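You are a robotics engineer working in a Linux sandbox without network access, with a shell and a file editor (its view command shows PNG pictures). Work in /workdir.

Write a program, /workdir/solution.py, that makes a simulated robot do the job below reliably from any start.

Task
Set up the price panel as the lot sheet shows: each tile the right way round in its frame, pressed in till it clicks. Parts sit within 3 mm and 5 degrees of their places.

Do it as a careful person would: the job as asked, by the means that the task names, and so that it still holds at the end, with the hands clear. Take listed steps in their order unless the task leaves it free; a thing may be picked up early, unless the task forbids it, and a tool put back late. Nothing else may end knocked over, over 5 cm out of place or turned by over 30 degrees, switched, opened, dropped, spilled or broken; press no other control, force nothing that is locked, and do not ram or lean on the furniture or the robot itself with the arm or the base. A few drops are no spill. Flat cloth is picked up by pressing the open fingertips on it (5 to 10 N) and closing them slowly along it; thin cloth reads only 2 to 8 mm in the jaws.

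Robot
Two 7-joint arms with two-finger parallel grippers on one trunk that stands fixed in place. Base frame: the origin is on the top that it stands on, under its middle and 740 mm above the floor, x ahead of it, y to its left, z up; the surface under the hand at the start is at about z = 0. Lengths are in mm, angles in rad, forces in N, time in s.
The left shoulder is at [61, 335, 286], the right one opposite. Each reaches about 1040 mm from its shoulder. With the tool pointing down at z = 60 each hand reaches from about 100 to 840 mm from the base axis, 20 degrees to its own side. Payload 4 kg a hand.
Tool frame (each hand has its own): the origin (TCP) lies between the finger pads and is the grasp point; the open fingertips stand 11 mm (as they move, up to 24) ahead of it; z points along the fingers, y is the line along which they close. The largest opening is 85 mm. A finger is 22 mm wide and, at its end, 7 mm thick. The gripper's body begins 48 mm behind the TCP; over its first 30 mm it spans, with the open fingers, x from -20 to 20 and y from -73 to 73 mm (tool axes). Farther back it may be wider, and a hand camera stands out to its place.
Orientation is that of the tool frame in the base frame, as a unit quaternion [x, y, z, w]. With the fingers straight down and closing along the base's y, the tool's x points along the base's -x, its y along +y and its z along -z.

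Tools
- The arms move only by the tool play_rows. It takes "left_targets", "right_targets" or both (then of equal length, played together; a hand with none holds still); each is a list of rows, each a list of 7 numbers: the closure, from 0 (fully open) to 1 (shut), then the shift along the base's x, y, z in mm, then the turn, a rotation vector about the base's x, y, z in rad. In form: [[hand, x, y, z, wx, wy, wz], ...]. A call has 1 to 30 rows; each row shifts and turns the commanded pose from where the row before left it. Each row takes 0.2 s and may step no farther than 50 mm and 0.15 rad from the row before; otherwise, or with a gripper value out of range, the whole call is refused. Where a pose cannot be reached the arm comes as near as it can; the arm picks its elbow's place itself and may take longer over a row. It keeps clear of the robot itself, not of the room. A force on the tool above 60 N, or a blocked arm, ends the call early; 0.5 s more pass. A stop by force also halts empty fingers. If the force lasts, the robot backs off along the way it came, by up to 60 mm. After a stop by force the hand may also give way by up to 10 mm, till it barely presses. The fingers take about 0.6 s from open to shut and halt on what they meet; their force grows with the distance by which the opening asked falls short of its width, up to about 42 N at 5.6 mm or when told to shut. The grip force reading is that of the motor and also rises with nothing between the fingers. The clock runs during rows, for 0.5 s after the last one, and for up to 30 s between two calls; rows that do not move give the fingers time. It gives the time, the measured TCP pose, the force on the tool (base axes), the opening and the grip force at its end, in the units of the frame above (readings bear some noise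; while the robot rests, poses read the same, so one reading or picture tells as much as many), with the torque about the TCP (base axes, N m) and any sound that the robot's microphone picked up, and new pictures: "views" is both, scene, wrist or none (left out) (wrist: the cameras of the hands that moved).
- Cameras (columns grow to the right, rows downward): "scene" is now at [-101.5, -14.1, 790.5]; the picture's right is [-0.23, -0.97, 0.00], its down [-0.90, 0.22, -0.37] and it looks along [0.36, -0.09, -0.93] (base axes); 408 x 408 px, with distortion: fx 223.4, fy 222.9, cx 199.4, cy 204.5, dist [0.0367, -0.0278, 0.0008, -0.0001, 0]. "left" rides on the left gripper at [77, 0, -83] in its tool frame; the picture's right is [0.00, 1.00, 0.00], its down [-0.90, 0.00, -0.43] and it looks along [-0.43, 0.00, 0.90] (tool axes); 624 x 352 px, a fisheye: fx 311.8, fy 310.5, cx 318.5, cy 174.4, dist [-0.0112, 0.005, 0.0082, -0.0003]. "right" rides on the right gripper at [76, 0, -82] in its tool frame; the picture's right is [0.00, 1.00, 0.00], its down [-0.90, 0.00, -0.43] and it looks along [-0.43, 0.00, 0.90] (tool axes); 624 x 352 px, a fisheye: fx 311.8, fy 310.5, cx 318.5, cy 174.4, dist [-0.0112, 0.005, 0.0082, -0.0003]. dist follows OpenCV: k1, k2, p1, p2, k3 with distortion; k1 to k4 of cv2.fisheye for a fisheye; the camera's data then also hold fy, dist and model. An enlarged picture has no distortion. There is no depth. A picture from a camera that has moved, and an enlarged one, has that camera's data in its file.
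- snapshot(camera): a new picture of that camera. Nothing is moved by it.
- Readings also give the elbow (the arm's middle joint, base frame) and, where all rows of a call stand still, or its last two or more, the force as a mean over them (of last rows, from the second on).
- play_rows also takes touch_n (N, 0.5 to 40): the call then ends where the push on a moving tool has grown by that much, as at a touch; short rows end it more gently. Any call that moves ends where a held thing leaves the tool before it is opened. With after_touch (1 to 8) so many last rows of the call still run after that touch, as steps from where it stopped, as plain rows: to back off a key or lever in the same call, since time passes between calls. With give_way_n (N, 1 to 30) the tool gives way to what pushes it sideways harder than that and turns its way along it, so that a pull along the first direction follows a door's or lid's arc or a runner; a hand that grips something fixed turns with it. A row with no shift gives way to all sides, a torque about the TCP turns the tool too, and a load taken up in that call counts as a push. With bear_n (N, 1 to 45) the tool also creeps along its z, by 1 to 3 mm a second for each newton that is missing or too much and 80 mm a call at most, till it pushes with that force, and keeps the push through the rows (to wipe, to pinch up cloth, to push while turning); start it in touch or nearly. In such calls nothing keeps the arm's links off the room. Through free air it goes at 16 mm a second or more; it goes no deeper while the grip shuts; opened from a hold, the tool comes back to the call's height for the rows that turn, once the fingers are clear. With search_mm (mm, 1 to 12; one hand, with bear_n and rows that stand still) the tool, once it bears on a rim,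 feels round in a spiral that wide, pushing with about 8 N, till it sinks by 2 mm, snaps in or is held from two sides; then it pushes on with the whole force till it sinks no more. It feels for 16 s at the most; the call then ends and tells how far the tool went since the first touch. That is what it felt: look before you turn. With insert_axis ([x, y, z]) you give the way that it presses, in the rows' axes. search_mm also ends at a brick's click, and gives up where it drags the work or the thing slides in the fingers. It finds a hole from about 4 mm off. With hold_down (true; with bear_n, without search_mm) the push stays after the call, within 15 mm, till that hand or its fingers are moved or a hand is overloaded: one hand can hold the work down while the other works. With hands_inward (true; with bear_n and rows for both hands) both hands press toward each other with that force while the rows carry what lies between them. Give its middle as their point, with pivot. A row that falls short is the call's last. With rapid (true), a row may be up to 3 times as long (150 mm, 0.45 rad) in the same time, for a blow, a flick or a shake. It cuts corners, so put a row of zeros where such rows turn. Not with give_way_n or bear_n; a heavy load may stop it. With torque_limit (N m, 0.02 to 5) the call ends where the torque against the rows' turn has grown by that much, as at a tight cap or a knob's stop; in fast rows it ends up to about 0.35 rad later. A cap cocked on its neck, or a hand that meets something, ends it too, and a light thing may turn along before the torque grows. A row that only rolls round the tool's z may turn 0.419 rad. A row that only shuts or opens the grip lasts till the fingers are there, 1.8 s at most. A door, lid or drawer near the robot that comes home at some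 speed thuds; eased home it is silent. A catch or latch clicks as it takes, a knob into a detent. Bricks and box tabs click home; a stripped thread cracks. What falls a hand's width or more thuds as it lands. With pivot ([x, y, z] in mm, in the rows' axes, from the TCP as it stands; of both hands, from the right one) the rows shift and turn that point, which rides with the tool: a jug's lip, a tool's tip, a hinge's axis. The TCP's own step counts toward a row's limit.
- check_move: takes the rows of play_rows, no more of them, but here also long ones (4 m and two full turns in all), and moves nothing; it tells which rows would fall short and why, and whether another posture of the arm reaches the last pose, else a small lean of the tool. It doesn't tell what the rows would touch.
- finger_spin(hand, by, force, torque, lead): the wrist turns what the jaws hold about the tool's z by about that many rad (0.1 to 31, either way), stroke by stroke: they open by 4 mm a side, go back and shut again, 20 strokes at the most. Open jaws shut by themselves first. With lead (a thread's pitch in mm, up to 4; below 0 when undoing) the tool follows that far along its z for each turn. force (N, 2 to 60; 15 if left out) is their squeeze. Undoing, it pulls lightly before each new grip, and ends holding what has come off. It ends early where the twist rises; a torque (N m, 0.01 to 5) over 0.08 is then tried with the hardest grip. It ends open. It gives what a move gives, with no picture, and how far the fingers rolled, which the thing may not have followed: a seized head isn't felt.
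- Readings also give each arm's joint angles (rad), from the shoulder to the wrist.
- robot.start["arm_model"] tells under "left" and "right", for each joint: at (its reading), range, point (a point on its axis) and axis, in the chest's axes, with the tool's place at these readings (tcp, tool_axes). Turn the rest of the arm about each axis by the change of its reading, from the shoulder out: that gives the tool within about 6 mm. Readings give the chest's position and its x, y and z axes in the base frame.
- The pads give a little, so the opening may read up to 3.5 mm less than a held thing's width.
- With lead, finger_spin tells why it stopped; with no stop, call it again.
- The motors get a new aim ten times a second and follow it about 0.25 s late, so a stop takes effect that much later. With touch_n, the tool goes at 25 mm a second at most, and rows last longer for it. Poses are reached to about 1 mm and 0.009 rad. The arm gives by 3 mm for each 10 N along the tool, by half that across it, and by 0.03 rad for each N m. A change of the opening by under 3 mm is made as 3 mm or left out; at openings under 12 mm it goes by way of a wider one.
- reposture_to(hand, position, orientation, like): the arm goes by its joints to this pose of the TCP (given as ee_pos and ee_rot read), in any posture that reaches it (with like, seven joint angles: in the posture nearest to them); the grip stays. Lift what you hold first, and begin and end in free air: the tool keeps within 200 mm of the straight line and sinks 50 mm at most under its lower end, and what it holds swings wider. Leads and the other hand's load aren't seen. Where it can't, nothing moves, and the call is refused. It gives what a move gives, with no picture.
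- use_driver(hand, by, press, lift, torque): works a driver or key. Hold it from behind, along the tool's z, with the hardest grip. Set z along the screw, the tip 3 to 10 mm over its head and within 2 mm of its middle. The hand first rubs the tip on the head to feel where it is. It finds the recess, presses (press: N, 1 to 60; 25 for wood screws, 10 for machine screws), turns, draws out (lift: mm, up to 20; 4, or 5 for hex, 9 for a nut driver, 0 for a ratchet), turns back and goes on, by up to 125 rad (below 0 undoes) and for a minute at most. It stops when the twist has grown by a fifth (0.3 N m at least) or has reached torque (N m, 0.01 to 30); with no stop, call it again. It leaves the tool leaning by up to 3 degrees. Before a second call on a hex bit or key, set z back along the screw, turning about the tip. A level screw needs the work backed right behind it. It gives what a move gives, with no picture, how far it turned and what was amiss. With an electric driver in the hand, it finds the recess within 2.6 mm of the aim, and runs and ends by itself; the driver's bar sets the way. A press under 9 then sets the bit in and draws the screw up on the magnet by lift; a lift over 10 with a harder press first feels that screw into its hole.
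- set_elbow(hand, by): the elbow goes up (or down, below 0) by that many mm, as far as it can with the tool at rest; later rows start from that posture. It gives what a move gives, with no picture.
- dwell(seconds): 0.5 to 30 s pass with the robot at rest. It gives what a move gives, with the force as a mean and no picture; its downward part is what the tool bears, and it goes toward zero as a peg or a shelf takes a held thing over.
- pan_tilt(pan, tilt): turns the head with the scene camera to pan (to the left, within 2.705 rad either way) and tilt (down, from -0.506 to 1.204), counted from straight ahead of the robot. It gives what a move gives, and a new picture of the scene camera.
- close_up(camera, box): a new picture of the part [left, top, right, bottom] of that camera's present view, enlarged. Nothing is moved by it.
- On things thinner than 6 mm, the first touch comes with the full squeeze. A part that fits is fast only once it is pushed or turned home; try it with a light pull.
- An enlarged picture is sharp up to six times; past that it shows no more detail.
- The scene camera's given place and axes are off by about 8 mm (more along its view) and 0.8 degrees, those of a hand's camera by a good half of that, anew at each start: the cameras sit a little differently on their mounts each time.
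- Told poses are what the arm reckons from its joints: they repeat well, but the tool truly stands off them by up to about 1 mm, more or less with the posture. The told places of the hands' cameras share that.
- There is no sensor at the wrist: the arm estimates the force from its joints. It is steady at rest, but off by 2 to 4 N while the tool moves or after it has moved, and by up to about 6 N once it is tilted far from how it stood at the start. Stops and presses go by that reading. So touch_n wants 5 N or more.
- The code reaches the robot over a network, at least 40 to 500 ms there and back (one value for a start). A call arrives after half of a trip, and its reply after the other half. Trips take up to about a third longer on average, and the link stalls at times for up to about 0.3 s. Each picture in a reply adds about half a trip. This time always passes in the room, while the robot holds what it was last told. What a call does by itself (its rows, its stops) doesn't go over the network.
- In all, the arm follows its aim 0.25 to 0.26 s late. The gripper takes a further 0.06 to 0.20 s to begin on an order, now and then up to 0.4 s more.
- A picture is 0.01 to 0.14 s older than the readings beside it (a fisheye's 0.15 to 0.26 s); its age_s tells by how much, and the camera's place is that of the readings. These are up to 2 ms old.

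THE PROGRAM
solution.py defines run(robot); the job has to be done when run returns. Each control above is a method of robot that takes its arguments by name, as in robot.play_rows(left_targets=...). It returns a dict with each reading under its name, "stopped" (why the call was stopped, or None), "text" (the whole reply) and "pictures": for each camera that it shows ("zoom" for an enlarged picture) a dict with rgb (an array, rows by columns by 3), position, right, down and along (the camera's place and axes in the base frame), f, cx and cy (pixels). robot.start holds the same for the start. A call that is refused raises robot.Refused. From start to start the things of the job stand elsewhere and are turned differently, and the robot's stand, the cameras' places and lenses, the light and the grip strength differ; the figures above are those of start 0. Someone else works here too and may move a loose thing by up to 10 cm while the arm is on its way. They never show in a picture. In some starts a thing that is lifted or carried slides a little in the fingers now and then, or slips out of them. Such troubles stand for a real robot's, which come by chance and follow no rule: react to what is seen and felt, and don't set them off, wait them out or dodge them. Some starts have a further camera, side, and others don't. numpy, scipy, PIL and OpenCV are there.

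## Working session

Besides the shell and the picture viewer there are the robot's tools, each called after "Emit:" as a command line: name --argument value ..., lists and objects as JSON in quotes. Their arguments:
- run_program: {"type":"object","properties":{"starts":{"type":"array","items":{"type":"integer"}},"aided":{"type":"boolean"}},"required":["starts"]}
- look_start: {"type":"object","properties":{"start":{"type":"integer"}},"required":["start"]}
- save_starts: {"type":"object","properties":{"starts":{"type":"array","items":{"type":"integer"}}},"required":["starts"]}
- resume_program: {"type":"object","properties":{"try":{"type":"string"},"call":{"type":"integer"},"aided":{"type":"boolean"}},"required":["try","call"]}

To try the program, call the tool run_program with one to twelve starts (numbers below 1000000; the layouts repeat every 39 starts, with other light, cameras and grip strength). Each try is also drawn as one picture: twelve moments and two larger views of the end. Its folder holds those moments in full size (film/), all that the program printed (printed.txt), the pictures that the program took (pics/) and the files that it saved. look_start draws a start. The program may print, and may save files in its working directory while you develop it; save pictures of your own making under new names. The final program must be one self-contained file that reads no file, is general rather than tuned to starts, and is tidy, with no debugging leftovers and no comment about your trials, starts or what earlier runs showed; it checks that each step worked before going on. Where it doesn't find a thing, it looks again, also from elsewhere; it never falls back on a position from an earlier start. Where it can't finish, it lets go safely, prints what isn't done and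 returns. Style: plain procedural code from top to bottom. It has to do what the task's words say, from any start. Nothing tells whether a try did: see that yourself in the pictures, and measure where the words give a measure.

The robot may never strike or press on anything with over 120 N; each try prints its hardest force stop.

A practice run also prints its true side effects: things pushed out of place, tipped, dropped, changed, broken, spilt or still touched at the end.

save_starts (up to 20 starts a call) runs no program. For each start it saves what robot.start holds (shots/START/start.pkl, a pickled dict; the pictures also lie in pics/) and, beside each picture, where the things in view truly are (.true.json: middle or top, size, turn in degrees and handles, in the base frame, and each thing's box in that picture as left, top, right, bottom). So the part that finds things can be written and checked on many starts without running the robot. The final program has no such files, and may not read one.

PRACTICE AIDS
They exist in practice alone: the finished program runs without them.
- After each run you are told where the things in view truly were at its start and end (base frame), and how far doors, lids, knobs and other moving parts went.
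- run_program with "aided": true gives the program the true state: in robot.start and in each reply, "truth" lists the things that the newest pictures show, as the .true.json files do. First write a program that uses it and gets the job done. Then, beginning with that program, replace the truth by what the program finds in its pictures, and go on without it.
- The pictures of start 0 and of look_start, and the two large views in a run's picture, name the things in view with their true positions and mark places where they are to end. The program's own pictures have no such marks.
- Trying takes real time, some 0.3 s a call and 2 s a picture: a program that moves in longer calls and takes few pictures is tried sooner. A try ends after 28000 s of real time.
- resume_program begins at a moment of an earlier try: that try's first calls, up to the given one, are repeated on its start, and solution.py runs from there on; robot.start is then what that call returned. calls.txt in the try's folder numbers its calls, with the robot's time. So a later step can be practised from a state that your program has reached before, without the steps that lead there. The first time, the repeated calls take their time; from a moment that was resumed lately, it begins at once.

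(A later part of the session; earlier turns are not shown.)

Emit:
run_program --starts '[0,10,19,25,26,32,2,4]' --aided true

```text
start 0: the program ran to its end; ended at 677 s after 383 calls; force stops 0; side effects: none; picture: runs/013_start0/film.png
truly, at the start (base frame, mm): price panel middle [297.0, -178.0, 6.0], turned -87.0 degrees; hake tile middle [245.0, 72.0, 6.0], turned -84.0 degrees; grade tile middle [477.0, -464.0, 6.0], turned -127.0 degrees; northern zone tile middle [298.0, 349.0, 6.0], turned -154.0 degrees; wild caught tile middle [413.0, 23.0, 6.0], turned 1.0 degrees; line caught tile middle [430.0, 120.0, 6.0], turned -142.0 degrees; fresh tile middle [321.0, 113.0, 6.0], turned -80.0 degrees; number one tile middle [287.0, -438.0, 6.0], turned -112.0 degrees; number two tile middle [134.0, -575.0, 6.0], turned 58.0 degrees; number nine tile middle [223.0, -361.0, 6.0], turned 33.0 degrees; number five tile middle [42.0, -220.0, 6.0], turned -21.0 degrees; unit tile middle [386.0, -385.0, 6.0], turned -77.0 degrees; lot sheet middle [621.0, -25.0, 133.0], turned -92.0 degrees; sea bass tile middle [175.0, 90.0, 6.0], turned -90.0 degrees; number three tile middle [265.0, -520.0, 6.0], turned -91.0 degrees; number seven tile middle [180.0, -440.0, 6.0], turned -88.0 degrees
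truly, at the end (base frame, mm): price panel middle [297.0, -177.0, 6.0], turned -87.0 degrees; hake tile middle [364.0, -145.0, 14.0], turned -87.0 degrees; grade tile middle [369.0, -262.0, 14.0], turned -87.0 degrees; northern zone tile middle [315.0, -118.0, 14.0], turned -87.0 degrees; wild caught tile middle [321.0, -235.0, 14.0], turned -87.0 degrees; line caught tile middle [273.0, -120.0, 14.0], turned -88.0 degrees; fresh tile middle [279.0, -237.0, 14.0], turned -87.0 degrees; number one tile middle [217.0, -85.0, 14.0], turned -87.0 degrees; number two tile middle [219.0, -123.0, 14.0], turned -87.0 degrees; number nine tile middle [221.0, -175.0, 14.0], turned -87.0 degrees; number five tile middle [223.0, -213.0, 14.0], turned -88.0 degrees; unit tile middle [225.0, -265.0, 14.0], turned -87.0 degrees; number seven tile middle [180.0, -440.0, 6.0], turned -88.0 degrees; number three tile middle [265.0, -520.0, 6.0], turned -91.0 degrees; sea bass tile middle [175.0, 90.0, 6.0], turned -90.0 degrees; lot sheet middle [621.0, -25.0, 133.0], turned -92.0 degrees
.843]), array([-0.006,  0.003, -0.003])] ERR [0.2, 2.1, 0.8] 0.4 tilt 0 [0.98, 0.84, 0.95]
  set in: touched True proud 1.3
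  top 20.4     528.7 None ['heard: snap']
  bear 30: top 18.9 F [-4.1, -0.6, 28.3]
5 t=529.8 at [  47. -223.   11.] ('left', 46, 0.25, 4.5, False)
    refused left [ 1.26  0.32 -0.3   1.73  0.24  1.57 -1.97] [ 1.7   0.77 -0.06  1.49  0.38  0.87 -1.65] it found no way there; nothing moved
    refused left [ 1.49  0.55 -0.17  1.61  0.3   1.22 -1.81] [ 1.7   0.77 -0.06  1.49  0.38  0.87 -1.65] it found no way there; nothing moved
    refused left [ 1.6   0.66 -0.11  1.55  0.34  1.04 -1.72] [ 1.7   0.77 -0.06  1.49  0.38  0.87 -1.65] it found no way there; nothing moved
5 t=550.4 at [  47. -223.   11.] ('left', 46, -0.25, 4.5, False)
[v43]  seen 0.99 off [-2.4  2.9  0. ] [-0.  -0.  -0.4] room 111.1 ERR [2.2, -0.5, 0.0] 1.1 tilt 0
  grip True gap 46.0 at [-0.6 -0.2 -0.3]
    path left None True
  laid True [  47.1 -223.9   11. ]
  look left at [ 297. -176.    8.] cost 0.2 t=590.8
[v44]5 t=593.4 at [  47. -224.   11.] ('left', 46, 0.25, 6.4, False)
    refused left [ 1.23  0.78 -0.16  1.52 -0.11  1.14  0.04] [ 1.7   0.77 -0.06  1.49  0.38  0.87 -1.65] it found no way there; nothing moved
    refused left [ 1.46  0.78 -0.1   1.5   0.13  1.01 -0.8 ] [ 1.7   0.77 -0.06  1.49  0.38  0.87 -1.65] it found no way there; nothing moved
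    refused left [ 1.6   0.77 -0.06  1.5   0.24  0.93 -1.21] [ 1.7   0.77 -0.06  1.49  0.38  0.87 -1.65] it found no way there; nothing moved
5 t=608.5 at [  47. -224.   11.] ('left', 46, -0.25, 6.6, False)
[v45]  seen 1.00 off [-0.7  0.   0. ] [-0.   0.   1.1] room 110.6 ERR [1.4, 0.1, 0.0] 0.7 tilt 0
  grip True gap 46.0 at [ 0.8 -0.1  0. ]
    carry attempt 37
    path left 9 True
[v46][v47]  held 500/1 [-1.44  0.57  1.66] [-0.  0.  0.] ERR [0.5, -0.8, 1.0] 0.3 tilt 0
  panel [array([-0.539,  0.554,  1.586]), array([ 0.004,  0.004, -0.001])] ERR [0.5, 0.3, 1.6] 0.0 tilt 0 [0.91, 0.91, 0.89]
  set in: touched True proud 1.4
  top 20.3     669.0 None ['heard: snap']
  bear 30: top 18.9 F [-3.8, 9.0, 29.9]
  look left at [ 297. -177.    8.] cost 0.3 t=673.5
[v48]   MERLUZA: (0.99, [0.4, 0.1])   EXTRA: (0.98, [0.5, -0.6])   ANZUELO: (0.98, [-0.1, 0.2])   FAO 27: (0.99, [0.2, 0.3])   SALVAJE: (0.99, [0.0, -0.3])   FRESCO: (0.99, [-0.1, -0.4])   9: (0.99, [-0.3, 0.0])   EUR/kg: (0.99, [-0.3, -0.4])   1: (0.99, [-0.3, 0.3])   2: (0.99, [-0.3, 0.3])   5: (1.0, [-0.3, -0.2])
All tiles are pressed into their frames.
t 676.2

start 10: the program ran to its end; ended at 651 s after 383 calls; force stops 0; side effects: none; picture: runs/013_start10/film.png
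truly, at the start (base frame, mm): price panel middle [400.0, 68.0, 6.0], turned -89.0 degrees; hake tile middle [723.0, 50.0, 6.0], turned 177.0 degrees; grade tile middle [179.0, -244.0, 6.0], turned 116.0 degrees; northern zone tile middle [982.0, 9.0, 6.0], turned -71.0 degrees; wild caught tile middle [632.0, -104.0, 6.0], turned -138.0 degrees; line caught tile middle [833.0, -146.0, 6.0], turned 47.0 degrees; fresh tile middle [605.0, -10.0, 6.0], turned 168.0 degrees; number one tile middle [173.0, -6.0, 6.0], turned 72.0 degrees; number two tile middle [183.0, 217.0, 6.0], turned 93.0 degrees; number nine tile middle [243.0, 25.0, 6.0], turned -177.0 degrees; number five tile middle [227.0, 152.0, 6.0], turned -174.0 degrees; unit tile middle [287.0, -114.0, 6.0], turned -23.0 degrees; lot sheet middle [518.0, -294.0, 133.0], turned 178.0 degrees; sea bass tile middle [690.0, 125.0, 6.0], turned -180.0 degrees; number seven tile middle [160.0, 120.0, 6.0], turned -178.0 degrees
truly, at the end (base frame, mm): price panel middle [399.0, 67.0, 6.0], turned -89.0 degrees; hake tile middle [466.0, 98.0, 14.0], turned -89.0 degrees; grade tile middle [469.0, -19.0, 14.0], turned -88.0 degrees; northern zone tile middle [419.0, 126.0, 14.0], turned -89.0 degrees; wild caught tile middle [421.0, 9.0, 14.0], turned -89.0 degrees; line caught tile middle [377.0, 125.0, 14.0], turned -89.0 degrees; fresh tile middle [379.0, 9.0, 14.0], turned -89.0 degrees; number one tile middle [321.0, 162.0, 14.0], turned -89.0 degrees; number two tile middle [322.0, 124.0, 14.0], turned -89.0 degrees; number nine tile middle [323.0, 72.0, 14.0], turned -89.0 degrees; number five tile middle [324.0, 34.0, 14.0], turned -89.0 degrees; unit tile middle [325.0, -18.0, 14.0], turned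 -89.0 degrees; sea bass tile middle [690.0, 125.0, 6.0], turned -180.0 degrees; number seven tile middle [160.0, 120.0, 6.0], turned -178.0 degrees; number three tile middle [80.0, 35.0, 6.0], turned 179.0 degrees; lot sheet middle [518.0, -294.0, 133.0], turned 178.0 degrees
ERR [-0.7, -0.5, 1.9] -0.1 tilt 0 [0.96, 0.91, 0.93]
  set in: touched True proud 1.3
  top 19.7     490.8 None ['heard: snap']
  bear 30: top 18.3 F [-7.6, 3.7, 29.6]
ANZUELO t=491.9 at [ 831. -147.   11.] ('right', 24, 0.5, 4.9, False)
    refused right [ 0.06 -0.    0.06  0.41  0.01  1.5  -2.59] [ 0.32  0.32  0.52  0.42 -0.62  0.91  0.7 ] it found no way there; nothing moved
[v44]  seen 0.98 off [3.1 0.3 0. ] [-0.   0.   1.2] room 158.8 ERR [1.1, -0.9, 0.0] 0.5 tilt 0
  grip True gap 24.0 at [ 0.3 -0.  -0.7]
    path right 9 True
    settled by [-0.1 -0.3 -0.3]
[v45][v46]  held 500/1 [-0.46 -0.58  0.23] [-0.   -0.    0.01] ERR [-0.2, 0.3, -0.1] 0.3 tilt 0
  panel [array([0.045, 0.432, 0.537]), array([-0.002,  0.001,  0.013])] ERR [0.3, -0.0, 0.5] 0.6 tilt 0 [0.92, 0.87, 0.9]
  set in: touched True proud 0.9
  top 20.3     558.8 None ['heard: snap']
  bear 30: top 18.9 F [-6.8, -11.0, 29.0]
FAO 27 t=559.9 at [987.  10.  11.] None
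  drag 17.65725947815974 left [-70.   0.   0.]
  force [-1.9, -0.2, 4.4] [966.7  48.4  33.7]
  force [-0.3, 1.0, 3.5] [898.4  49.3  34. ]
  look left at [917.  10.  11.] cost 0.9 t=581.9
[v47]  found [916.7   8.7  11. ] [0. 0. 1.] ERR [-0.3, -0.3, -0.0] -1.1 tilt 0
FAO 27 t=585.4 at [917.   9.  11.] None
  drag 14.641704214765245 left [-70.   0.   0.]
  force [-1.8, 1.2, 5.5] [897.   47.7  34. ]
  force [1.5, 0.9, 5.1] [829.5  48.3  34.1]
  look left at [847.   9.  11.] cost 1.0 t=602.5
[v48]  found [851.8   9.1  11. ] [ 0. -0.  1.] ERR [-1.2, 0.1, -0.0] -0.6 tilt 0
FAO 27 t=605.2 at [852.   9.  11.] ('left', 24, 0.75, 4.8, False)
[v49]  seen 0.99 off [ 0.8  1.  -0. ] [-0.  -0.  -0.1] room 79.4 ERR [-0.4, 1.1, -0.0] -0.7 tilt 0
  grip True gap 24.0 at [-0.1  0.3 -0.1]
    settled by [ 0.2 -0.2  0.1]
[v50][v51]  held 500/1 [-0.07  0.82 -0.4 ] [0. 0. 0.] ERR [-0.4, 0.1, 0.9] -0.3 tilt 0
  panel [array([-0.849, -0.158,  1.164]), array([-0.002,  0.001, -0.017])] ERR [-0.5, -0.2, 1.2] -0.4 tilt 0 [0.85, 0.84, 0.88]
  set in: touched True proud 1.0
  top 19.8     643.8 None ['heard: snap']
  bear 30: top 18.4 F [-5.9, 2.8, 30.4]
  look left at [398.  68.   8.] cost 0.2 t=647.7
[v52]   SALVAJE: (0.97, [0.3, -0.3])   FRESCO: (0.97, [0.0, -0.5])   9: (0.98, [-0.3, 0.0])   EUR/kg: (1.0, [-0.4, -0.5])   5: (0.98, [-0.4, -0.3])   2: (0.98, [-0.5, 0.5])   1: (1.0, [-0.5, 0.7])   EXTRA: (0.99, [0.5, -0.5])   MERLUZA: (0.98, [0.5, 0.1])   ANZUELO: (0.97, [0.0, 0.3])   FAO 27: (0.98, [0.3, 0.4])
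All tiles are pressed into their frames.
t 650.4

start 19: the program ran to its end; ended at 625 s after 341 calls; force stops 0; side effects: none; picture: runs/013_start19/film.png
truly, at the start (base frame, mm): price panel middle [440.0, 25.0, 6.0], turned 180.0 degrees; hake tile middle [678.0, 43.0, 6.0], turned -180.0 degrees; grade tile middle [144.0, -76.0, 6.0], turned -168.0 degrees; northern zone tile middle [908.0, -12.0, 6.0], turned -72.0 degrees; wild caught tile middle [616.0, -90.0, 6.0], turned -108.0 degrees; line caught tile middle [786.0, -178.0, 6.0], turned 115.0 degrees; fresh tile middle [694.0, -47.0, 6.0], turned 63.0 degrees; number one tile middle [107.0, 125.0, 6.0], turned -2.0 degrees; number two tile middle [140.0, 40.0, 6.0], turned 145.0 degrees; number nine tile middle [227.0, 82.0, 6.0], turned 151.0 degrees; number five tile middle [325.0, 255.0, 6.0], turned 92.0 degrees; unit tile middle [234.0, 5.0, 6.0], turned -163.0 degrees; lot sheet middle [465.0, -318.0, 133.0], turned 175.0 degrees; sea bass tile middle [690.0, 125.0, 6.0], turned -180.0 degrees
truly, at the end (base frame, mm): price panel middle [441.0, 25.0, 6.0], turned 179.0 degrees; hake tile middle [469.0, -44.0, 14.0], turned 179.0 degrees; grade tile middle [352.0, -42.0, 14.0], turned 179.0 degrees; northern zone tile middle [499.0, 3.0, 14.0], turned 180.0 degrees; wild caught tile middle [382.0, 4.0, 14.0], turned 179.0 degrees; line caught tile middle [500.0, 45.0, 14.0], turned 179.0 degrees; fresh tile middle [383.0, 46.0, 14.0], turned 180.0 degrees; number one tile middle [538.0, 100.0, 14.0], turned 179.0 degrees; number two tile middle [500.0, 100.0, 14.0], turned 179.0 degrees; number nine tile middle [448.0, 101.0, 14.0], turned 180.0 degrees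; number five tile middle [410.0, 101.0, 14.0], turned 180.0 degrees; unit tile middle [358.0, 102.0, 14.0], turned 180.0 degrees; sea bass tile middle [690.0, 125.0, 6.0], turned -180.0 degrees; number seven tile middle [160.0, 120.0, 6.0], turned -178.0 degrees; lot sheet middle [465.0, -318.0, 133.0], turned 175.0 degrees; number three tile middle [80.0, 35.0, 6.0], turned 179.0 degrees
0.  -0.  -0.2] room 13.9 ERR [-1.0, 0.7, -0.0] -0.6 tilt 0
  grip True gap 45.9 at [ 0.3 -0.4  0.4]
    settled by [-0.1 -0.3 -0.1]
[v35][v36]  held 500/1 [-0.65 -0.35  0.59] [-0. -0. -0.] ERR [-0.5, 0.9, 0.8] -0.1 tilt 0
  panel [array([-0.362, -0.423,  0.969]), array([ 0.001,  0.002, -0.004])] ERR [0.3, 0.9, 1.0] -0.3 tilt 0 [0.99, 0.93, 0.97]
  set in: touched True proud 0.8
  top 20.0     462.9 None ['heard: snap']
  bear 30: top 18.7 F [-7.7, 4.6, 29.9]
ANZUELO t=464.2 at [ 787. -178.   11.] ('right', 24, 0.5, 3.7, False)
[v37]  seen 0.99 off [-1.   0.9  0. ] [-0.  -0.   0.2] room 131.5 ERR [-0.3, 0.8, 0.0] 0.0 tilt 0
  grip True gap 24.1 at [-0.4 -0.   0.2]
[v38][v39]  held 500/1 [0.04 1.14 0.96] [-0.  0.  0.] ERR [-1.1, 0.2, 1.1] 0.6 tilt 0
  panel [array([-0.014, -1.392,  1.282]), array([ 0.001,  0.003, -0.002])] ERR [-0.7, -0.5, 1.3] 0.6 tilt 0 [0.95, 0.92, 0.86]
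  set in: touched True proud 1.1
  top 20.7     518.5 None ['heard: snap']
  bear 30: top 19.4 F [-9.8, -9.7, 29.9]
FAO 27 t=519.8 at [910. -11.  11.] None
  drag 13.054270359779915 right [-70.   0.   0.]
  force [-0.2, -1.7, 4.8] [890.4  25.   35.7]
  force [5.3, -0.9, 4.6] [823.   25.   35.9]
  look right at [840. -11.  11.] cost 0.5 t=538.3
[v40]  found [842.5 -11.1  11. ] [ 0. -0.  1.] ERR [-0.5, 0.9, 0.0] 0.2 tilt 0
FAO 27 t=541.4 at [843. -11.  11.] ('left', 24, 0.75, 5.3, array([515., 220.]))
[v41]  seen 0.99 off [0.1 0.3 0. ] [ 0.   0.  -0.1] room 98.6 ERR [-0.4, 1.2, 0.0] 0.1 tilt 0
  grip True gap 24.1 at [-0.1  0.1 -0.1]
  laid True [514.9 220.   11.1]
FAO 27 t=581.3 at [515. 220.  11.] ('left', 24, 0, 0.5, False)
[v42]  seen 0.99 off [-0.4  0.6 -0. ] [-0.   0.  -0.2] room 51.9 ERR [0.5, 0.7, -0.0] -0.4 tilt 0
  grip True gap 24.1 at [ 0.5  0.4 -0.4]
[v43][v44]  held 500/1 [ 0.43 -0.81  1.03] [-0. -0. -0.] ERR [0.2, 1.0, 0.3] -0.3 tilt 0
  panel [array([0.339, 1.181, 1.065]), array([ 0.003, -0.001, -0.002])] ERR [-0.4, 0.7, 1.1] 0.5 tilt 0 [0.97, 0.84, 0.95]
  set in: touched True proud 1.2
  top 19.9     617.4 None ['heard: snap']
  bear 30: top 18.8 F [-9.3, 7.6, 30.3]
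  look left at [441.  26.   8.] cost 0.2 t=621.4
[v45]   9: (0.99, [-0.0, 0.3])   EUR/kg: (0.99, [-0.5, 0.4])   SALVAJE: (0.98, [-0.3, -0.2])   FRESCO: (0.98, [-0.3, 0.1])   5: (0.99, [-0.2, 0.4])   1: (1.0, [0.7, 0.5])   MERLUZA: (0.99, [0.1, -0.5])   EXTRA: (0.99, [-0.5, -0.3])   2: (0.99, [0.4, 0.3])   ANZUELO: (0.98, [0.3, 0.0])   FAO 27: (0.99, [0.3, -0.2])
All tiles are pressed into their frames.
t 624.5

start 25: the program ran to its end; ended at 688 s after 374 calls; force stops 0; side effects: none; picture: runs/013_start25/film.png
truly, at the start (base frame, mm): price panel middle [334.0, -113.0, 6.0], turned -179.0 degrees; hake tile middle [312.0, 127.0, 6.0], turned -90.0 degrees; grade tile middle [495.0, -451.0, 6.0], turned 155.0 degrees; northern zone tile middle [321.0, 337.0, 6.0], turned -92.0 degrees; wild caught tile middle [486.0, 163.0, 6.0], turned -176.0 degrees; line caught tile middle [435.0, 257.0, 6.0], turned 108.0 degrees; fresh tile middle [388.0, 127.0, 6.0], turned -95.0 degrees; number one tile middle [412.0, -451.0, 6.0], turned -6.0 degrees; number nine tile middle [298.0, -324.0, 6.0], turned 25.0 degrees; number five tile middle [138.0, -268.0, 6.0], turned -18.0 degrees; unit tile middle [452.0, -365.0, 6.0], turned -61.0 degrees; lot sheet middle [656.0, -150.0, 133.0], turned -89.0 degrees; number three tile middle [315.0, -470.0, 6.0], turned -91.0 degrees; number seven tile middle [230.0, -390.0, 6.0], turned -88.0 degrees; sea bass tile middle [225.0, 140.0, 6.0], turned -90.0 degrees; central zone tile middle [225.0, 310.0, 6.0], turned -93.0 degrees
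truly, at the end (base frame, mm): price panel middle [334.0, -113.0, 6.0], turned -179.0 degrees; hake tile middle [365.0, -180.0, 14.0], turned -179.0 degrees; grade tile middle [248.0, -182.0, 14.0], turned -179.0 degrees; northern zone tile middle [393.0, -133.0, 14.0], turned -179.0 degrees; wild caught tile middle [276.0, -135.0, 14.0], turned -179.0 degrees; line caught tile middle [392.0, -91.0, 14.0], turned -179.0 degrees; fresh tile middle [275.0, -93.0, 14.0], turned -179.0 degrees; number one tile middle [429.0, -35.0, 14.0], turned -178.0 degrees; number two tile middle [391.0, -36.0, 14.0], turned -179.0 degrees; number nine tile middle [339.0, -37.0, 14.0], turned -179.0 degrees; number five tile middle [301.0, -37.0, 14.0], turned -179.0 degrees; unit tile middle [249.0, -38.0, 14.0], turned -178.0 degrees; lot sheet middle [656.0, -150.0, 133.0], turned -89.0 degrees; number seven tile middle [230.0, -390.0, 6.0], turned -88.0 degrees; sea bass tile middle [225.0, 140.0, 6.0], turned -90.0 degrees; number three tile middle [315.0, -470.0, 6.0], turned -91.0 degrees
grip True gap 30.0 at [-0.3 -0.  -0.1]
[v40][v41]  held 500/1 [-0.11  1.14  0.39] [-0.   -0.   -0.01] ERR [-0.2, -1.5, 0.8] -0.2 tilt 0
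  panel [array([-0.362,  0.701,  1.391]), array([-0.001,  0.007, -0.003])] ERR [-0.6, -0.3, 1.4] -0.1 tilt 0 [0.84, 0.99, 0.91]
  set in: touched True proud 0.5
  top 20.1     504.9 None ['heard: snap']
  bear 30: top 18.9 F [-6.1, 7.4, 30.0]
EXTRA t=506.1 at [ 496. -451.   11.] ('right', 34, 0.25, 3.6, False)
[v42]  seen 0.98 off [-1.1 -0.8  0. ] [-0.  -0.  -0.3] room 135.3 ERR [0.2, -0.4, 0.0] -0.3 tilt 0
  grip True gap 34.0 at [-0.6 -0.7 -0. ]
    settled by [ 0.2 -0.1 -0.2]
[v43][v44]  held 498/1 [0.01 1.41 0.9 ] [ 0.   -0.   -0.01] ERR [0.7, -1.1, 1.7] 0.3 tilt 0
  panel [array([1.377, 0.256, 1.358]), array([-0.002,  0.003,  0.002])] ERR [0.8, -0.1, 1.4] -0.1 tilt 0 [0.99, 0.8, 0.87]
  set in: touched True proud 0.5
  top 19.9     570.2 None ['heard: snap']
  bear 30: top 18.7 F [-5.1, 10.3, 30.6]
5 t=571.4 at [ 133. -262.   11.] ('left', 46, -0.25, 4.7, False)
[v45]  seen 1.00 off [ 3.3 -6.9  0. ] [-0.   0.   0.9] room 51.6 ERR [-1.4, -1.0, 0.0] 0.0 tilt 0
  grip True gap 46.0 at [ 0.4 -0.1 -0.8]
    settled by [ 0.   0.  -0.3]
[v46][v47]  held 500/1 [2.54 0.33 1.54] [0. 0. 0.] ERR [-1.3, -0.4, 1.2] 0.2 tilt 0
  panel [array([-1.932,  0.296,  0.938]), array([ 0.002,  0.002, -0.   ])] ERR [-1.1, -0.8, 0.9] -0.1 tilt 0 [0.95, 0.85, 0.94]
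  set in: touched True proud 1.9
  top 20.2     618.6 None ['heard: snap']
  bear 30: top 18.8 F [-5.7, 7.3, 31.0]
2 t=619.8 at [  88. -447.   11.] ('right', 46, 0.5, 6.3, False)
[v48]  seen 0.99 off [ 2.4  2.8 -0. ] [ 0.  -0.   0.2] room 82.9 ERR [-0.0, 0.7, -0.0] 0.2 tilt 0
  grip True gap 46.0 at [0.5 0.5 0.5]
    settled by [-0.2  0.2  0. ]
[v49][v50]  held 500/1 [-0.82  0.08  0.73] [ 0.    0.01 -0.01] ERR [0.2, -0.6, 0.2] -0.6 tilt 0
  panel [array([ 1.65 , -0.441,  1.145]), array([0.006, 0.003, 0.   ])] ERR [0.5, -0.2, 1.1] -0.1 tilt 0 [0.91, 0.84, 0.89]
  set in: touched True proud 0.4
  top 20.1     680.4 None ['heard: snap']
  bear 30: top 18.6 F [-5.3, -5.8, 31.0]
  look right at [ 335. -113.    8.] cost 0.2 t=684.3
[v51]   MERLUZA: (0.97, [0.1, -0.4])   ANZUELO: (0.96, [0.3, 0.0])   FAO 27: (0.97, [0.4, -0.2])   FRESCO: (0.97, [-0.4, 0.0])   1: (0.99, [0.6, 0.3])   EUR/kg: (0.99, [-0.5, 0.4])   SALVAJE: (0.96, [-0.3, -0.3])   9: (0.98, [0.1, 0.3])   EXTRA: (0.99, [-0.5, -0.5])   5: (0.98, [-0.2, 0.4])   2: (0.98, [0.3, 0.4])
All tiles are pressed into their frames.
t 687.2

start 26: the program ran to its end; ended at 631 s after 381 calls; force stops 0; side effects: none; picture: runs/013_start26/film.png
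truly, at the start (base frame, mm): price panel middle [275.0, -160.0, 6.0], turned -90.0 degrees; hake tile middle [297.0, 131.0, 6.0], turned -80.0 degrees; grade tile middle [404.0, -440.0, 6.0], turned -120.0 degrees; northern zone tile middle [404.0, 353.0, 6.0], turned 38.0 degrees; wild caught tile middle [483.0, 70.0, 6.0], turned -166.0 degrees; line caught tile middle [529.0, 225.0, 6.0], turned 120.0 degrees; fresh tile middle [383.0, 77.0, 6.0], turned 75.0 degrees; number one tile middle [284.0, -459.0, 6.0], turned -54.0 degrees; number nine tile middle [256.0, -346.0, 6.0], turned -140.0 degrees; number five tile middle [111.0, -150.0, 6.0], turned -163.0 degrees; unit tile middle [380.0, -337.0, 6.0], turned -127.0 degrees; lot sheet middle [571.0, -253.0, 133.0], turned -97.0 degrees; number three tile middle [265.0, -520.0, 6.0], turned -91.0 degrees; number seven tile middle [180.0, -440.0, 6.0], turned -88.0 degrees
truly, at the end (base frame, mm): price panel middle [277.0, -161.0, 6.0], turned -90.0 degrees; hake tile middle [345.0, -132.0, 14.0], turned -90.0 degrees; grade tile middle [345.0, -249.0, 14.0], turned -90.0 degrees; northern zone tile middle [298.0, -103.0, 14.0], turned -90.0 degrees; wild caught tile middle [298.0, -220.0, 14.0], turned -90.0 degrees; line caught tile middle [256.0, -103.0, 14.0], turned -90.0 degrees; fresh tile middle [256.0, -220.0, 14.0], turned -90.0 degrees; number one tile middle [201.0, -66.0, 14.0], turned -90.0 degrees; number two tile middle [201.0, -104.0, 14.0], turned -90.0 degrees; number nine tile middle [201.0, -156.0, 14.0], turned -90.0 degrees; number five tile middle [201.0, -194.0, 14.0], turned -90.0 degrees; unit tile middle [201.0, -246.0, 14.0], turned -90.0 degrees; sea bass tile middle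 [175.0, 90.0, 6.0], turned -90.0 degrees; lot sheet middle [571.0, -253.0, 133.0], turned -97.0 degrees; number seven tile middle [180.0, -440.0, 6.0], turned -88.0 degrees; number three tile middle [265.0, -520.0, 6.0], turned -91.0 degrees
.22  1.55] [-0.  0. -0.] ERR [0.6, -0.3, 0.9] 0.3 tilt 0
  panel [array([-1.433,  0.284,  1.826]), array([0.007, 0.007, 0.003])] ERR [0.3, 0.7, 1.8] 0.5 tilt 0 [0.98, 0.87, 0.95]
  set in: touched True proud 1.2
  top 20.5     483.2 None ['heard: snap']
  bear 30: top 19.4 F [-2.0, 12.5, 29.2]
1 t=484.2 at [ 285. -459.   11.] ('right', 30, -0.25, 3.8, False)
[v43]  seen 0.99 off [-2.2 -0.6  0. ] [-0.   0.  -0.2] room 19.6 ERR [-0.9, -0.8, 0.0] 0.7 tilt 0
  grip True gap 30.0 at [-0.2  0.1  0.2]
    settled by [ 0.2 -0.2 -0.1]
[v44][v45]  held 498/1 [0.   1.31 1.74] [ 0.01  0.   -0.  ] ERR [-0.0, 0.0, 2.2] -0.2 tilt 0
  panel [array([ 1.562, -1.412,  2.786]), array([-0.003, -0.011, -0.004])] ERR [0.9, -0.7, 2.8] 0.3 tilt 0 [0.93, 0.92, 0.94]
  set in: touched True proud 1.6
  top 20.6     535.3 None ['heard: snap']
  bear 30: top 19.2 F [-2.2, -1.4, 29.6]
EXTRA t=536.5 at [ 405. -440.   11.] ('right', 34, 0, 3.2, False)
[v46]  seen 0.99 off [-0.6 -0.2 -0. ] [-0.   0.  -0.1] room 83.0 ERR [0.6, -0.5, 0.0] 0.4 tilt 0
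  grip True gap 34.0 at [0.2 0.2 0.5]
    settled by [ 0.5 -0.3  0.2]
[v47][v48]  held 499/1 [0.31 0.11 1.72] [-0. -0. -0.] ERR [0.5, -0.4, 1.4] 0.2 tilt 0
  panel [array([-0.133,  0.313,  1.774]), array([-0.001,  0.002, -0.004])] ERR [-0.3, -0.4, 1.8] 0.1 tilt 0 [1.0, 0.87, 1.0]
  set in: touched True proud 1.1
  top 20.7     567.2 None ['heard: snap']
  bear 30: top 19.3 F [-4.1, -0.3, 30.9]
2 t=568.2 at [  25. -431.   11.] ('right', 46, 0.75, 7.2, False)
[v49]  seen 1.00 off [ 0.7 -1.1  0. ] [0.  0.  0.3] room 102.4 ERR [-0.2, -0.3, 0.0] -0.5 tilt 0
  grip True gap 46.0 at [-0.3 -0.4  0.6]
    carry attempt 43
    path right 9 True
    settled by [ 0.1 -0.2  0.3]
[v50][v51]  held 500/1 [ 0.44 -0.18  0.41] [-0. -0. -0.] ERR [0.4, 0.2, 0.6] -0.2 tilt 0
  panel [array([-0.009,  0.204,  0.89 ]), array([-0.001,  0.006, -0.001])] ERR [-0.3, -0.2, 0.9] 0.0 tilt 0 [0.87, 0.91, 0.91]
  set in: touched True proud 0.3
  top 20.6  bear 30: top 20.1 F [-3.0, -1.0, 31.7]
     623.3 None ['heard: snap']
  bear 45: top 19.3 F [-3.6, -2.5, 43.2]
  look right at [ 277. -161.    8.] cost 0.3 t=628.0
[v52]   MERLUZA: (0.99, [0.5, 0.3])   5: (0.99, [-0.5, -0.3])   9: (0.99, [-0.5, -0.0])   FAO 27: (0.98, [0.2, 0.4])   SALVAJE: (0.98, [0.3, -0.3])   FRESCO: (0.98, [-0.2, -0.3])   ANZUELO: (0.98, [-0.1, 0.3])   EUR/kg: (0.99, [-0.5, -0.6])   1: (0.99, [-0.5, 0.4])   EXTRA: (0.99, [0.5, -0.5])   2: (0.99, [-0.4, 0.2])
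All tiles are pressed into their frames.
t 630.8

start 32: the program ran to its end; ended at 706 s after 379 calls; force stops 0; side effects: none; picture: runs/013_start32/film.png
truly, at the start (base frame, mm): price panel middle [257.0, -78.0, 6.0], turned 0.0 degrees; hake tile middle [290.0, 143.0, 6.0], turned -94.0 degrees; grade tile middle [523.0, -308.0, 6.0], turned 168.0 degrees; northern zone tile middle [331.0, 295.0, 6.0], turned -115.0 degrees; wild caught tile middle [487.0, 0.0, 6.0], turned -34.0 degrees; line caught tile middle [532.0, 312.0, 6.0], turned -108.0 degrees; fresh tile middle [480.0, 110.0, 6.0], turned -75.0 degrees; number one tile middle [328.0, -388.0, 6.0], turned -154.0 degrees; number nine tile middle [273.0, -237.0, 6.0], turned -98.0 degrees; number five tile middle [110.0, -231.0, 6.0], turned -96.0 degrees; unit tile middle [439.0, -271.0, 6.0], turned 23.0 degrees; lot sheet middle [688.0, -123.0, 133.0], turned -89.0 degrees; sea bass tile middle [225.0, 140.0, 6.0], turned -90.0 degrees; central zone tile middle [225.0, 310.0, 6.0], turned -93.0 degrees; number three tile middle [315.0, -470.0, 6.0], turned -91.0 degrees; number seven tile middle [230.0, -390.0, 6.0], turned -88.0 degrees
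truly, at the end (base frame, mm): price panel middle [258.0, -78.0, 6.0], turned 0.0 degrees; hake tile middle [229.0, -10.0, 14.0], turned 0.0 degrees; grade tile middle [346.0, -10.0, 14.0], turned 0.0 degrees; northern zone tile middle [199.0, -57.0, 14.0], turned 0.0 degrees; wild caught tile middle [316.0, -57.0, 14.0], turned 0.0 degrees; line caught tile middle [199.0, -99.0, 14.0], turned 0.0 degrees; fresh tile middle [316.0, -99.0, 14.0], turned 0.0 degrees; number one tile middle [161.0, -154.0, 14.0], turned 0.0 degrees; number two tile middle [199.0, -154.0, 14.0], turned 0.0 degrees; number nine tile middle [251.0, -154.0, 14.0], turned 0.0 degrees; number five tile middle [289.0, -154.0, 14.0], turned 0.0 degrees; unit tile middle [341.0, -154.0, 14.0], turned 0.0 degrees; sea bass tile middle [225.0, 140.0, 6.0], turned -90.0 degrees; central zone tile middle [225.0, 310.0, 6.0], turned -93.0 degrees; number seven tile middle [230.0, -390.0, 6.0], turned -88.0 degrees
. -0.] room 130.7 ERR [0.3, 0.7, 0.0] 0.3 tilt 0
  grip True gap 34.0 at [-0.2 -0.2 -0.5]
[v41][v42]  held 498/1 [0.81 0.48 0.88] [0.   0.   0.01] ERR [1.0, 0.0, 1.0] -0.2 tilt 0
  panel [array([-0.037, -1.947,  0.816]), array([ 0.002, -0.003, -0.   ])] ERR [0.1, -0.4, 0.8] 0.1 tilt 0 [0.84, 0.92, 0.98]
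  set in: touched True proud 0.9
  top 20.4     539.9 None ['heard: snap']
  bear 30: top 19.0 F [-7.6, -7.7, 31.3]
5 t=541.0 at [ 110. -232.   11.] ('left', 46, -0.25, 3.9, False)
[v43]  seen 0.99 off [0.8 1.4 0. ] [-0. -0. -1.] room 25.5 ERR [0.4, 0.2, 0.0] -0.5 tilt 0
  grip True gap 46.1 at [ 0.6 -0.1  0.7]
[v44][v45]  held 500/1 [ 0.31 -1.06 -4.07] [-0.    0.12  0.01] ERR [0.3, -0.8, 0.6] 0.5 tilt 7
  panel [array([-0.81 , -0.232,  1.264]), array([ 0.002, -0.004,  0.001])] ERR [-0.7, -0.6, 1.3] 0.2 tilt 0 [0.9, 0.91, 0.93]
[v46][v47]  held 500/1 [0.02 0.54 0.33] [ 0.  0. -0.] ERR [-0.3, -0.4, 1.1] 0.0 tilt 0
  panel [array([-0.101,  0.204,  1.367]), array([ 0.001, -0.003,  0.001])] ERR [-0.8, -0.4, 1.4] 0.2 tilt 0 [0.92, 0.88, 0.92]
  set in: touched True proud 1.5
  top 20.2     605.1 None ['heard: snap']
  bear 30: top 18.7 F [-4.9, 10.3, 30.4]
2 t=606.2 at [  67. -419.   11.] ('right', 30, 0.9, 7.8, array([ 272., -273.]))
[v48]  seen 1.00 off [ 3.   1.9 -0. ] [ 0.  -0.  -0.8] room 105.5 ERR [1.2, 1.0, -0.0] -0.1 tilt 0
  grip True gap 30.1 at [-0.  -0.3 -0.2]
  laid True [ 272.2 -273.7   11.1]
2 t=647.2 at [ 272. -274.   11.] ('left', 46, 0, 1.4, False)
[v49]  seen 0.99 off [ 0.7 -1.2  0. ] [0.  0.  0.2] room 42.3 ERR [0.9, 0.1, 0.0] -0.8 tilt 0
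  grip True gap 46.1 at [ 0.2 -0.1 -0.6]
    settled by [-0.1 -0.1 -0.4]
[v50][v51]  held 500/1 [-0.58 -1.27  1.29] [ 0.   -0.01  0.  ] ERR [0.6, -0.9, 1.5] 0.1 tilt 0
  panel [array([0.191, 0.255, 2.209]), array([ 0.003, -0.003, -0.002])] ERR [-0.6, -0.2, 2.2] 0.1 tilt 0 [0.98, 0.87, 0.96]
  set in: touched True proud 0.8
  top 20.2     692.9 None ['heard: snap']
  bear 30: top 18.8 F [-1.0, 8.2, 29.4]
  look left at [257. -78.   8.] cost 0.2 t=696.8
[v52]   EUR/kg: (0.96, [0.4, -0.3])   SALVAJE: (0.97, [0.3, 0.0])   FRESCO: (0.97, [0.4, -0.1])   MERLUZA: (0.97, [-0.1, 0.4])   9: (0.98, [0.0, -0.3])   ANZUELO: (0.97, [-0.2, -0.1])   FAO 27: (0.98, [-0.3, 0.0])   1: None   EXTRA: (0.95, [0.8, 0.5])   5: (0.98, [0.1, -0.4])   2: (0.98, [-0.3, -0.4])
  look left at [259. -78.   8.] cost 1.8 t=704.0
    settled by [ 0.3  0.  -0.2]
[v53]   1: (0.99, [-0.2, -0.8])
All tiles are pressed into their frames.
t 705.2

start 2: the program ran to its end; ended at 640 s after 385 calls; force stops 0; side effects: none; picture: runs/013_start2/film.png
truly, at the start (base frame, mm): price panel middle [437.0, 42.0, 6.0], turned -165.0 degrees; hake tile middle [697.0, 12.0, 6.0], turned 170.0 degrees; grade tile middle [144.0, -118.0, 6.0], turned -5.0 degrees; northern zone tile middle [954.0, -10.0, 6.0], turned -17.0 degrees; wild caught tile middle [774.0, -202.0, 6.0], turned -27.0 degrees; line caught tile middle [841.0, -49.0, 6.0], turned 70.0 degrees; fresh tile middle [665.0, -106.0, 6.0], turned 58.0 degrees; number one tile middle [157.0, 10.0, 6.0], turned -118.0 degrees; number two tile middle [202.0, 242.0, 6.0], turned 42.0 degrees; number nine tile middle [229.0, -10.0, 6.0], turned 173.0 degrees; number five tile middle [237.0, 99.0, 6.0], turned 165.0 degrees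; unit tile middle [225.0, -87.0, 6.0], turned 171.0 degrees; lot sheet middle [428.0, -331.0, 133.0], turned 179.0 degrees; sea bass tile middle [690.0, 125.0, 6.0], turned -180.0 degrees; number seven tile middle [160.0, 120.0, 6.0], turned -178.0 degrees
truly, at the end (base frame, mm): price panel middle [437.0, 42.0, 6.0], turned -166.0 degrees; hake tile middle [483.0, -17.0, 14.0], turned -166.0 degrees; grade tile middle [369.0, -46.0, 14.0], turned -166.0 degrees; northern zone tile middle [499.0, 36.0, 14.0], turned -166.0 degrees; wild caught tile middle [386.0, 7.0, 14.0], turned -166.0 degrees; line caught tile middle [489.0, 77.0, 14.0], turned -166.0 degrees; fresh tile middle [376.0, 47.0, 14.0], turned -165.0 degrees; number one tile middle [511.0, 139.0, 14.0], turned -165.0 degrees; number two tile middle [475.0, 130.0, 14.0], turned -166.0 degrees; number nine tile middle [424.0, 117.0, 14.0], turned -165.0 degrees; number five tile middle [388.0, 107.0, 14.0], turned -165.0 degrees; unit tile middle [337.0, 94.0, 14.0], turned -166.0 degrees; number seven tile middle [160.0, 120.0, 6.0], turned -178.0 degrees; number three tile middle [80.0, 35.0, 6.0], turned 179.0 degrees; sea bass tile middle [690.0, 125.0, 6.0], turned -180.0 degrees; lot sheet middle [428.0, -331.0, 133.0], turned 179.0 degrees
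.6 at [ 775. -203.   11.] ('right', 24, -0.25, 3.1, False)
[v39]  seen 0.99 off [-0.6  1.4  0. ] [-0.  -0.  -0.1] room 90.3 ERR [0.3, 0.7, 0.0] 0.3 tilt 0
  grip True gap 24.1 at [ 0.1 -0.4 -0.5]
    settled by [ 0.1 -0.2 -0.3]
[v40][v41]  held 500/1 [ 0.69 -0.52  1.09] [-0.01 -0.    0.  ] ERR [-0.1, 0.1, 1.5] -0.1 tilt 0
  panel [array([ 0.004, -0.393,  1.37 ]), array([ 0.002, -0.   , -0.001])] ERR [-0.1, 0.4, 1.4] 0.6 tilt 0 [0.93, 0.77, 0.93]
  set in: touched True proud 1.2
  top 20.6     483.9 None ['heard: snap']
  bear 30: top 19.2 F [-5.3, -5.8, 31.3]
FAO 27 t=485.0 at [955.  -7.  11.] ('left', 24, 0.75, 7.3, False)
[v42]  seen 0.98 off [-0.1 -3.6  0. ] [0.  0.  0.1] room 46.5 ERR [1.3, -0.7, 0.0] 0.5 tilt 0
  grip True gap 24.1 at [-0.6 -0.7  0.5]
    path left 9 True
    settled by [-0.2  0.   0.9]
[v43][v44]  held 500/1 [-2.05 -1.56  1.24] [-0.    0.    0.01] ERR [0.3, 0.4, 1.2] 0.1 tilt 0
  panel [array([ 0.195, -0.103,  1.417]), array([ 0.005, -0.001, -0.001])] ERR [0.0, 0.3, 1.4] 0.6 tilt 0 [0.88, 0.88, 0.9]
  set in: touched True proud 0.9
  top 20.4     543.0 None ['heard: snap']
  bear 30: top 19.2 F [-11.4, 6.7, 30.0]
ANZUELO t=544.1 at [842. -46.  11.] ('right', 24, 0.75, 8.1, array([693., -33.]))
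[v45]  seen 0.99 off [-0.6 -2.8 -0. ] [-0.   0.   0.1] room 136.4 ERR [-0.0, -0.0, 0.0] 0.1 tilt 0
  grip True gap 24.1 at [ 0.5 -0.4  1.3]
    carry attempt 7
    path right 9 True
  laid True [693.7 -32.3  10.7]
ANZUELO t=587.4 at [694. -32.  11.] ('right', 24, 0, 1.4, False)
[v46]  seen 0.99 off [-0.4 -0.6  0. ] [-0.   0.  -0.1] room 86.1 ERR [-0.7, 0.1, 0.0] -0.2 tilt 0
  grip True gap 24.1 at [-0.3 -0.2  0.6]
    settled by [-0.9 -0.1  0. ]
[v47][v48]  held 500/1 [ 1.03 -1.23  1.14] [0. 0. 0.] ERR [-0.4, 1.2, 0.7] -0.2 tilt 0
  panel [array([-0.868,  0.295,  1.501]), array([ 0.003,  0.   , -0.   ])] ERR [-0.8, 0.6, 1.5] 0.5 tilt 0 [0.96, 0.81, 0.94]
  set in: touched True proud 0.7
  top 20.5     628.1 None ['heard: snap']
  bear 30: top 19.5 F [-9.7, -7.3, 30.1]
  look right at [437.  43.   8.] cost 0.2 t=631.9
[v49]   5: (0.99, [-0.2, 0.4])   9: (0.99, [-0.1, 0.3])   FRESCO: (0.99, [-0.4, 0.0])   EUR/kg: None   2: (1.0, [0.3, 0.6])   MERLUZA: (0.99, [0.3, -0.4])   1: (0.99, [0.5, 0.7])   EXTRA: (0.99, [-0.4, -0.6])   SALVAJE: (0.99, [-0.3, -0.2])   FAO 27: (0.99, [0.4, -0.0])   ANZUELO: (0.98, [0.3, 0.3])
  look right at [437.  42.   8.] cost 1.8 t=638.5
[v50]   EUR/kg: (1.0, [-0.3, 0.4])
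All tiles are pressed into their frames.
t 639.7

start 4: the program ran to its end; ended at 588 s after 371 calls; force stops 0; side effects: none; picture: runs/013_start4/film.png
truly, at the start (base frame, mm): price panel middle [439.0, 25.0, 6.0], turned 98.0 degrees; hake tile middle [706.0, 52.0, 6.0], turned -178.0 degrees; grade tile middle [226.0, 28.0, 6.0], turned 170.0 degrees; northern zone tile middle [893.0, 61.0, 6.0], turned 179.0 degrees; wild caught tile middle [709.0, -78.0, 6.0], turned 162.0 degrees; line caught tile middle [841.0, -59.0, 6.0], turned -58.0 degrees; fresh tile middle [695.0, -14.0, 6.0], turned -177.0 degrees; number one tile middle [178.0, -48.0, 6.0], turned -3.0 degrees; number two tile middle [145.0, 224.0, 6.0], turned -170.0 degrees; number nine tile middle [230.0, 107.0, 6.0], turned -107.0 degrees; number five tile middle [275.0, 221.0, 6.0], turned 127.0 degrees; unit tile middle [242.0, -107.0, 6.0], turned -92.0 degrees; lot sheet middle [543.0, -328.0, 133.0], turned 171.0 degrees; sea bass tile middle [690.0, 125.0, 6.0], turned -180.0 degrees
truly, at the end (base frame, mm): price panel middle [440.0, 24.0, 6.0], turned 98.0 degrees; hake tile middle [377.0, -14.0, 14.0], turned 98.0 degrees; grade tile middle [361.0, 102.0, 14.0], turned 98.0 degrees; northern zone tile middle [427.0, -37.0, 14.0], turned 98.0 degrees; wild caught tile middle [411.0, 79.0, 14.0], turned 98.0 degrees; line caught tile middle [469.0, -31.0, 14.0], turned 98.0 degrees; fresh tile middle [453.0, 85.0, 14.0], turned 98.0 degrees; number one tile middle [528.0, -60.0, 14.0], turned 98.0 degrees; number two tile middle [523.0, -23.0, 14.0], turned 98.0 degrees; number nine tile middle [516.0, 29.0, 14.0], turned 98.0 degrees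; number five tile middle [511.0, 66.0, 14.0], turned 98.0 degrees; unit tile middle [504.0, 118.0, 14.0], turned 98.0 degrees; number seven tile middle [160.0, 120.0, 6.0], turned -178.0 degrees; lot sheet middle [543.0, -328.0, 133.0], turned 171.0 degrees; sea bass tile middle [690.0, 125.0, 6.0], turned -180.0 degrees; number three tile middle [80.0, 35.0, 6.0], turned 179.0 degrees
om 57.9 ERR [0.0, -0.4, 0.0] 0.4 tilt 0
  grip True gap 45.9 at [-0.4  0.2  0.1]
    settled by [0.1 0.  0.4]
[v39][v40]  held 498/1 [-1.28  0.97  1.  ] [-0.   -0.   -0.01] ERR [-0.4, -1.4, 1.5] -0.4 tilt 0
  panel [array([ 0.402, -1.388,  1.452]), array([-0.004,  0.001, -0.001])] ERR [-0.7, -2.0, 1.5] -0.1 tilt 0 [0.9, 0.87, 0.93]
  set in: touched True proud 1.8
  top 20.3     429.7 None ['heard: snap']
  bear 30: top 19.0 F [-10.1, -9.6, 31.2]
FAO 27 t=430.8 at [893.  60.  11.] ('right', 24, 0.75, 4.2, False)
[v41]  seen 0.99 off [-0.5 -1.1  0. ] [-0. -0.  0.] room 26.7 ERR [-0.9, -1.9, 0.0] 0.3 tilt 0
  grip True gap 24.0 at [-0.4 -0.3 -0.4]
    settled by [ 0.5 -0.2 -0.5]
[v42][v43]  held 497/1 [-1.16  1.5   0.71] [ 0. -0.  0.] ERR [-0.9, 0.2, 0.2] 0.0 tilt 0
  panel False False [0.69, 0.77, 0.37]
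    path right 6 True
  laid True [892.9  60.4  11.9]
  look right at [439.  23.   8.] cost 0.4 t=477.5
[v44]FAO 27 t=480.6 at [893.  60.  11.] ('left', 24, 0.5, 5.1, False)
[v45]  seen 0.99 off [-0.7  3.8 -0. ] [-0.   0.  -0.6] room 22.0 ERR [-0.8, 1.2, -0.0] -0.4 tilt 0
  grip True gap 24.0 at [0.8 0.4 0.5]
    settled by [0.3 0.1 0.3]
[v46][v47]  held 500/1 [ 0.48 -0.55  0.63] [-0.   -0.   -0.02] ERR [-0.4, 1.1, 1.3] -0.4 tilt 0
  panel [array([0.818, 1.69 , 1.51 ]), array([ 0.002,  0.002, -0.011])] ERR [-0.0, 1.1, 1.5] -0.7 tilt 0 [0.83, 0.77, 0.83]
  set in: touched True proud 1.1
  top 20.0     531.8 None ['heard: snap']
  bear 30: top 18.6 F [-7.8, 8.2, 29.4]
ANZUELO t=532.8 at [841. -60.  11.] ('left', 24, 0.5, 6.0, False)
[v48]  seen 0.99 off [ 0.1  2.8 -0. ] [-0.  -0.  -0.5] room 108.0 ERR [-0.0, 1.4, -0.0] -0.8 tilt 0
  grip True gap 24.0 at [-0.3 -0.6 -0.4]
    path left 9 True
    settled by [ 0.   0.1 -0.4]
[v49][v50]  held 500/1 [ 2.74 -0.13  0.39] [-0.    0.01 -0.01] ERR [-0.9, 1.4, 1.0] -0.5 tilt 0
  panel [array([-0.556, -0.303,  1.749]), array([ 0.002, -0.001,  0.001])] ERR [-0.6, 1.8, 1.7] -0.7 tilt 0 [0.97, 0.87, 0.95]
  set in: touched True proud 0.7
  top 19.8     581.7 None ['heard: snap']
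  bear 30: top 18.6 F [-6.7, 8.1, 29.7]
  look left at [439.  26.   8.] cost 0.1 t=584.8
[v51]   5: (0.99, [0.5, 0.2])   EXTRA: (0.99, [-0.8, 0.7])   SALVAJE: (0.98, [-0.3, 0.3])   FRESCO: (0.98, [0.0, 0.4])   9: (0.99, [0.4, 0.0])   2: (0.99, [0.5, -0.3])   MERLUZA: (0.98, [-0.5, -0.3])   1: (1.0, [0.6, -0.7])   EUR/kg: (0.99, [0.4, 0.6])   FAO 27: (0.98, [-0.1, -0.5])   ANZUELO: (0.98, [0.2, -0.3])
All tiles are pressed into their frames.
t 587.4
```

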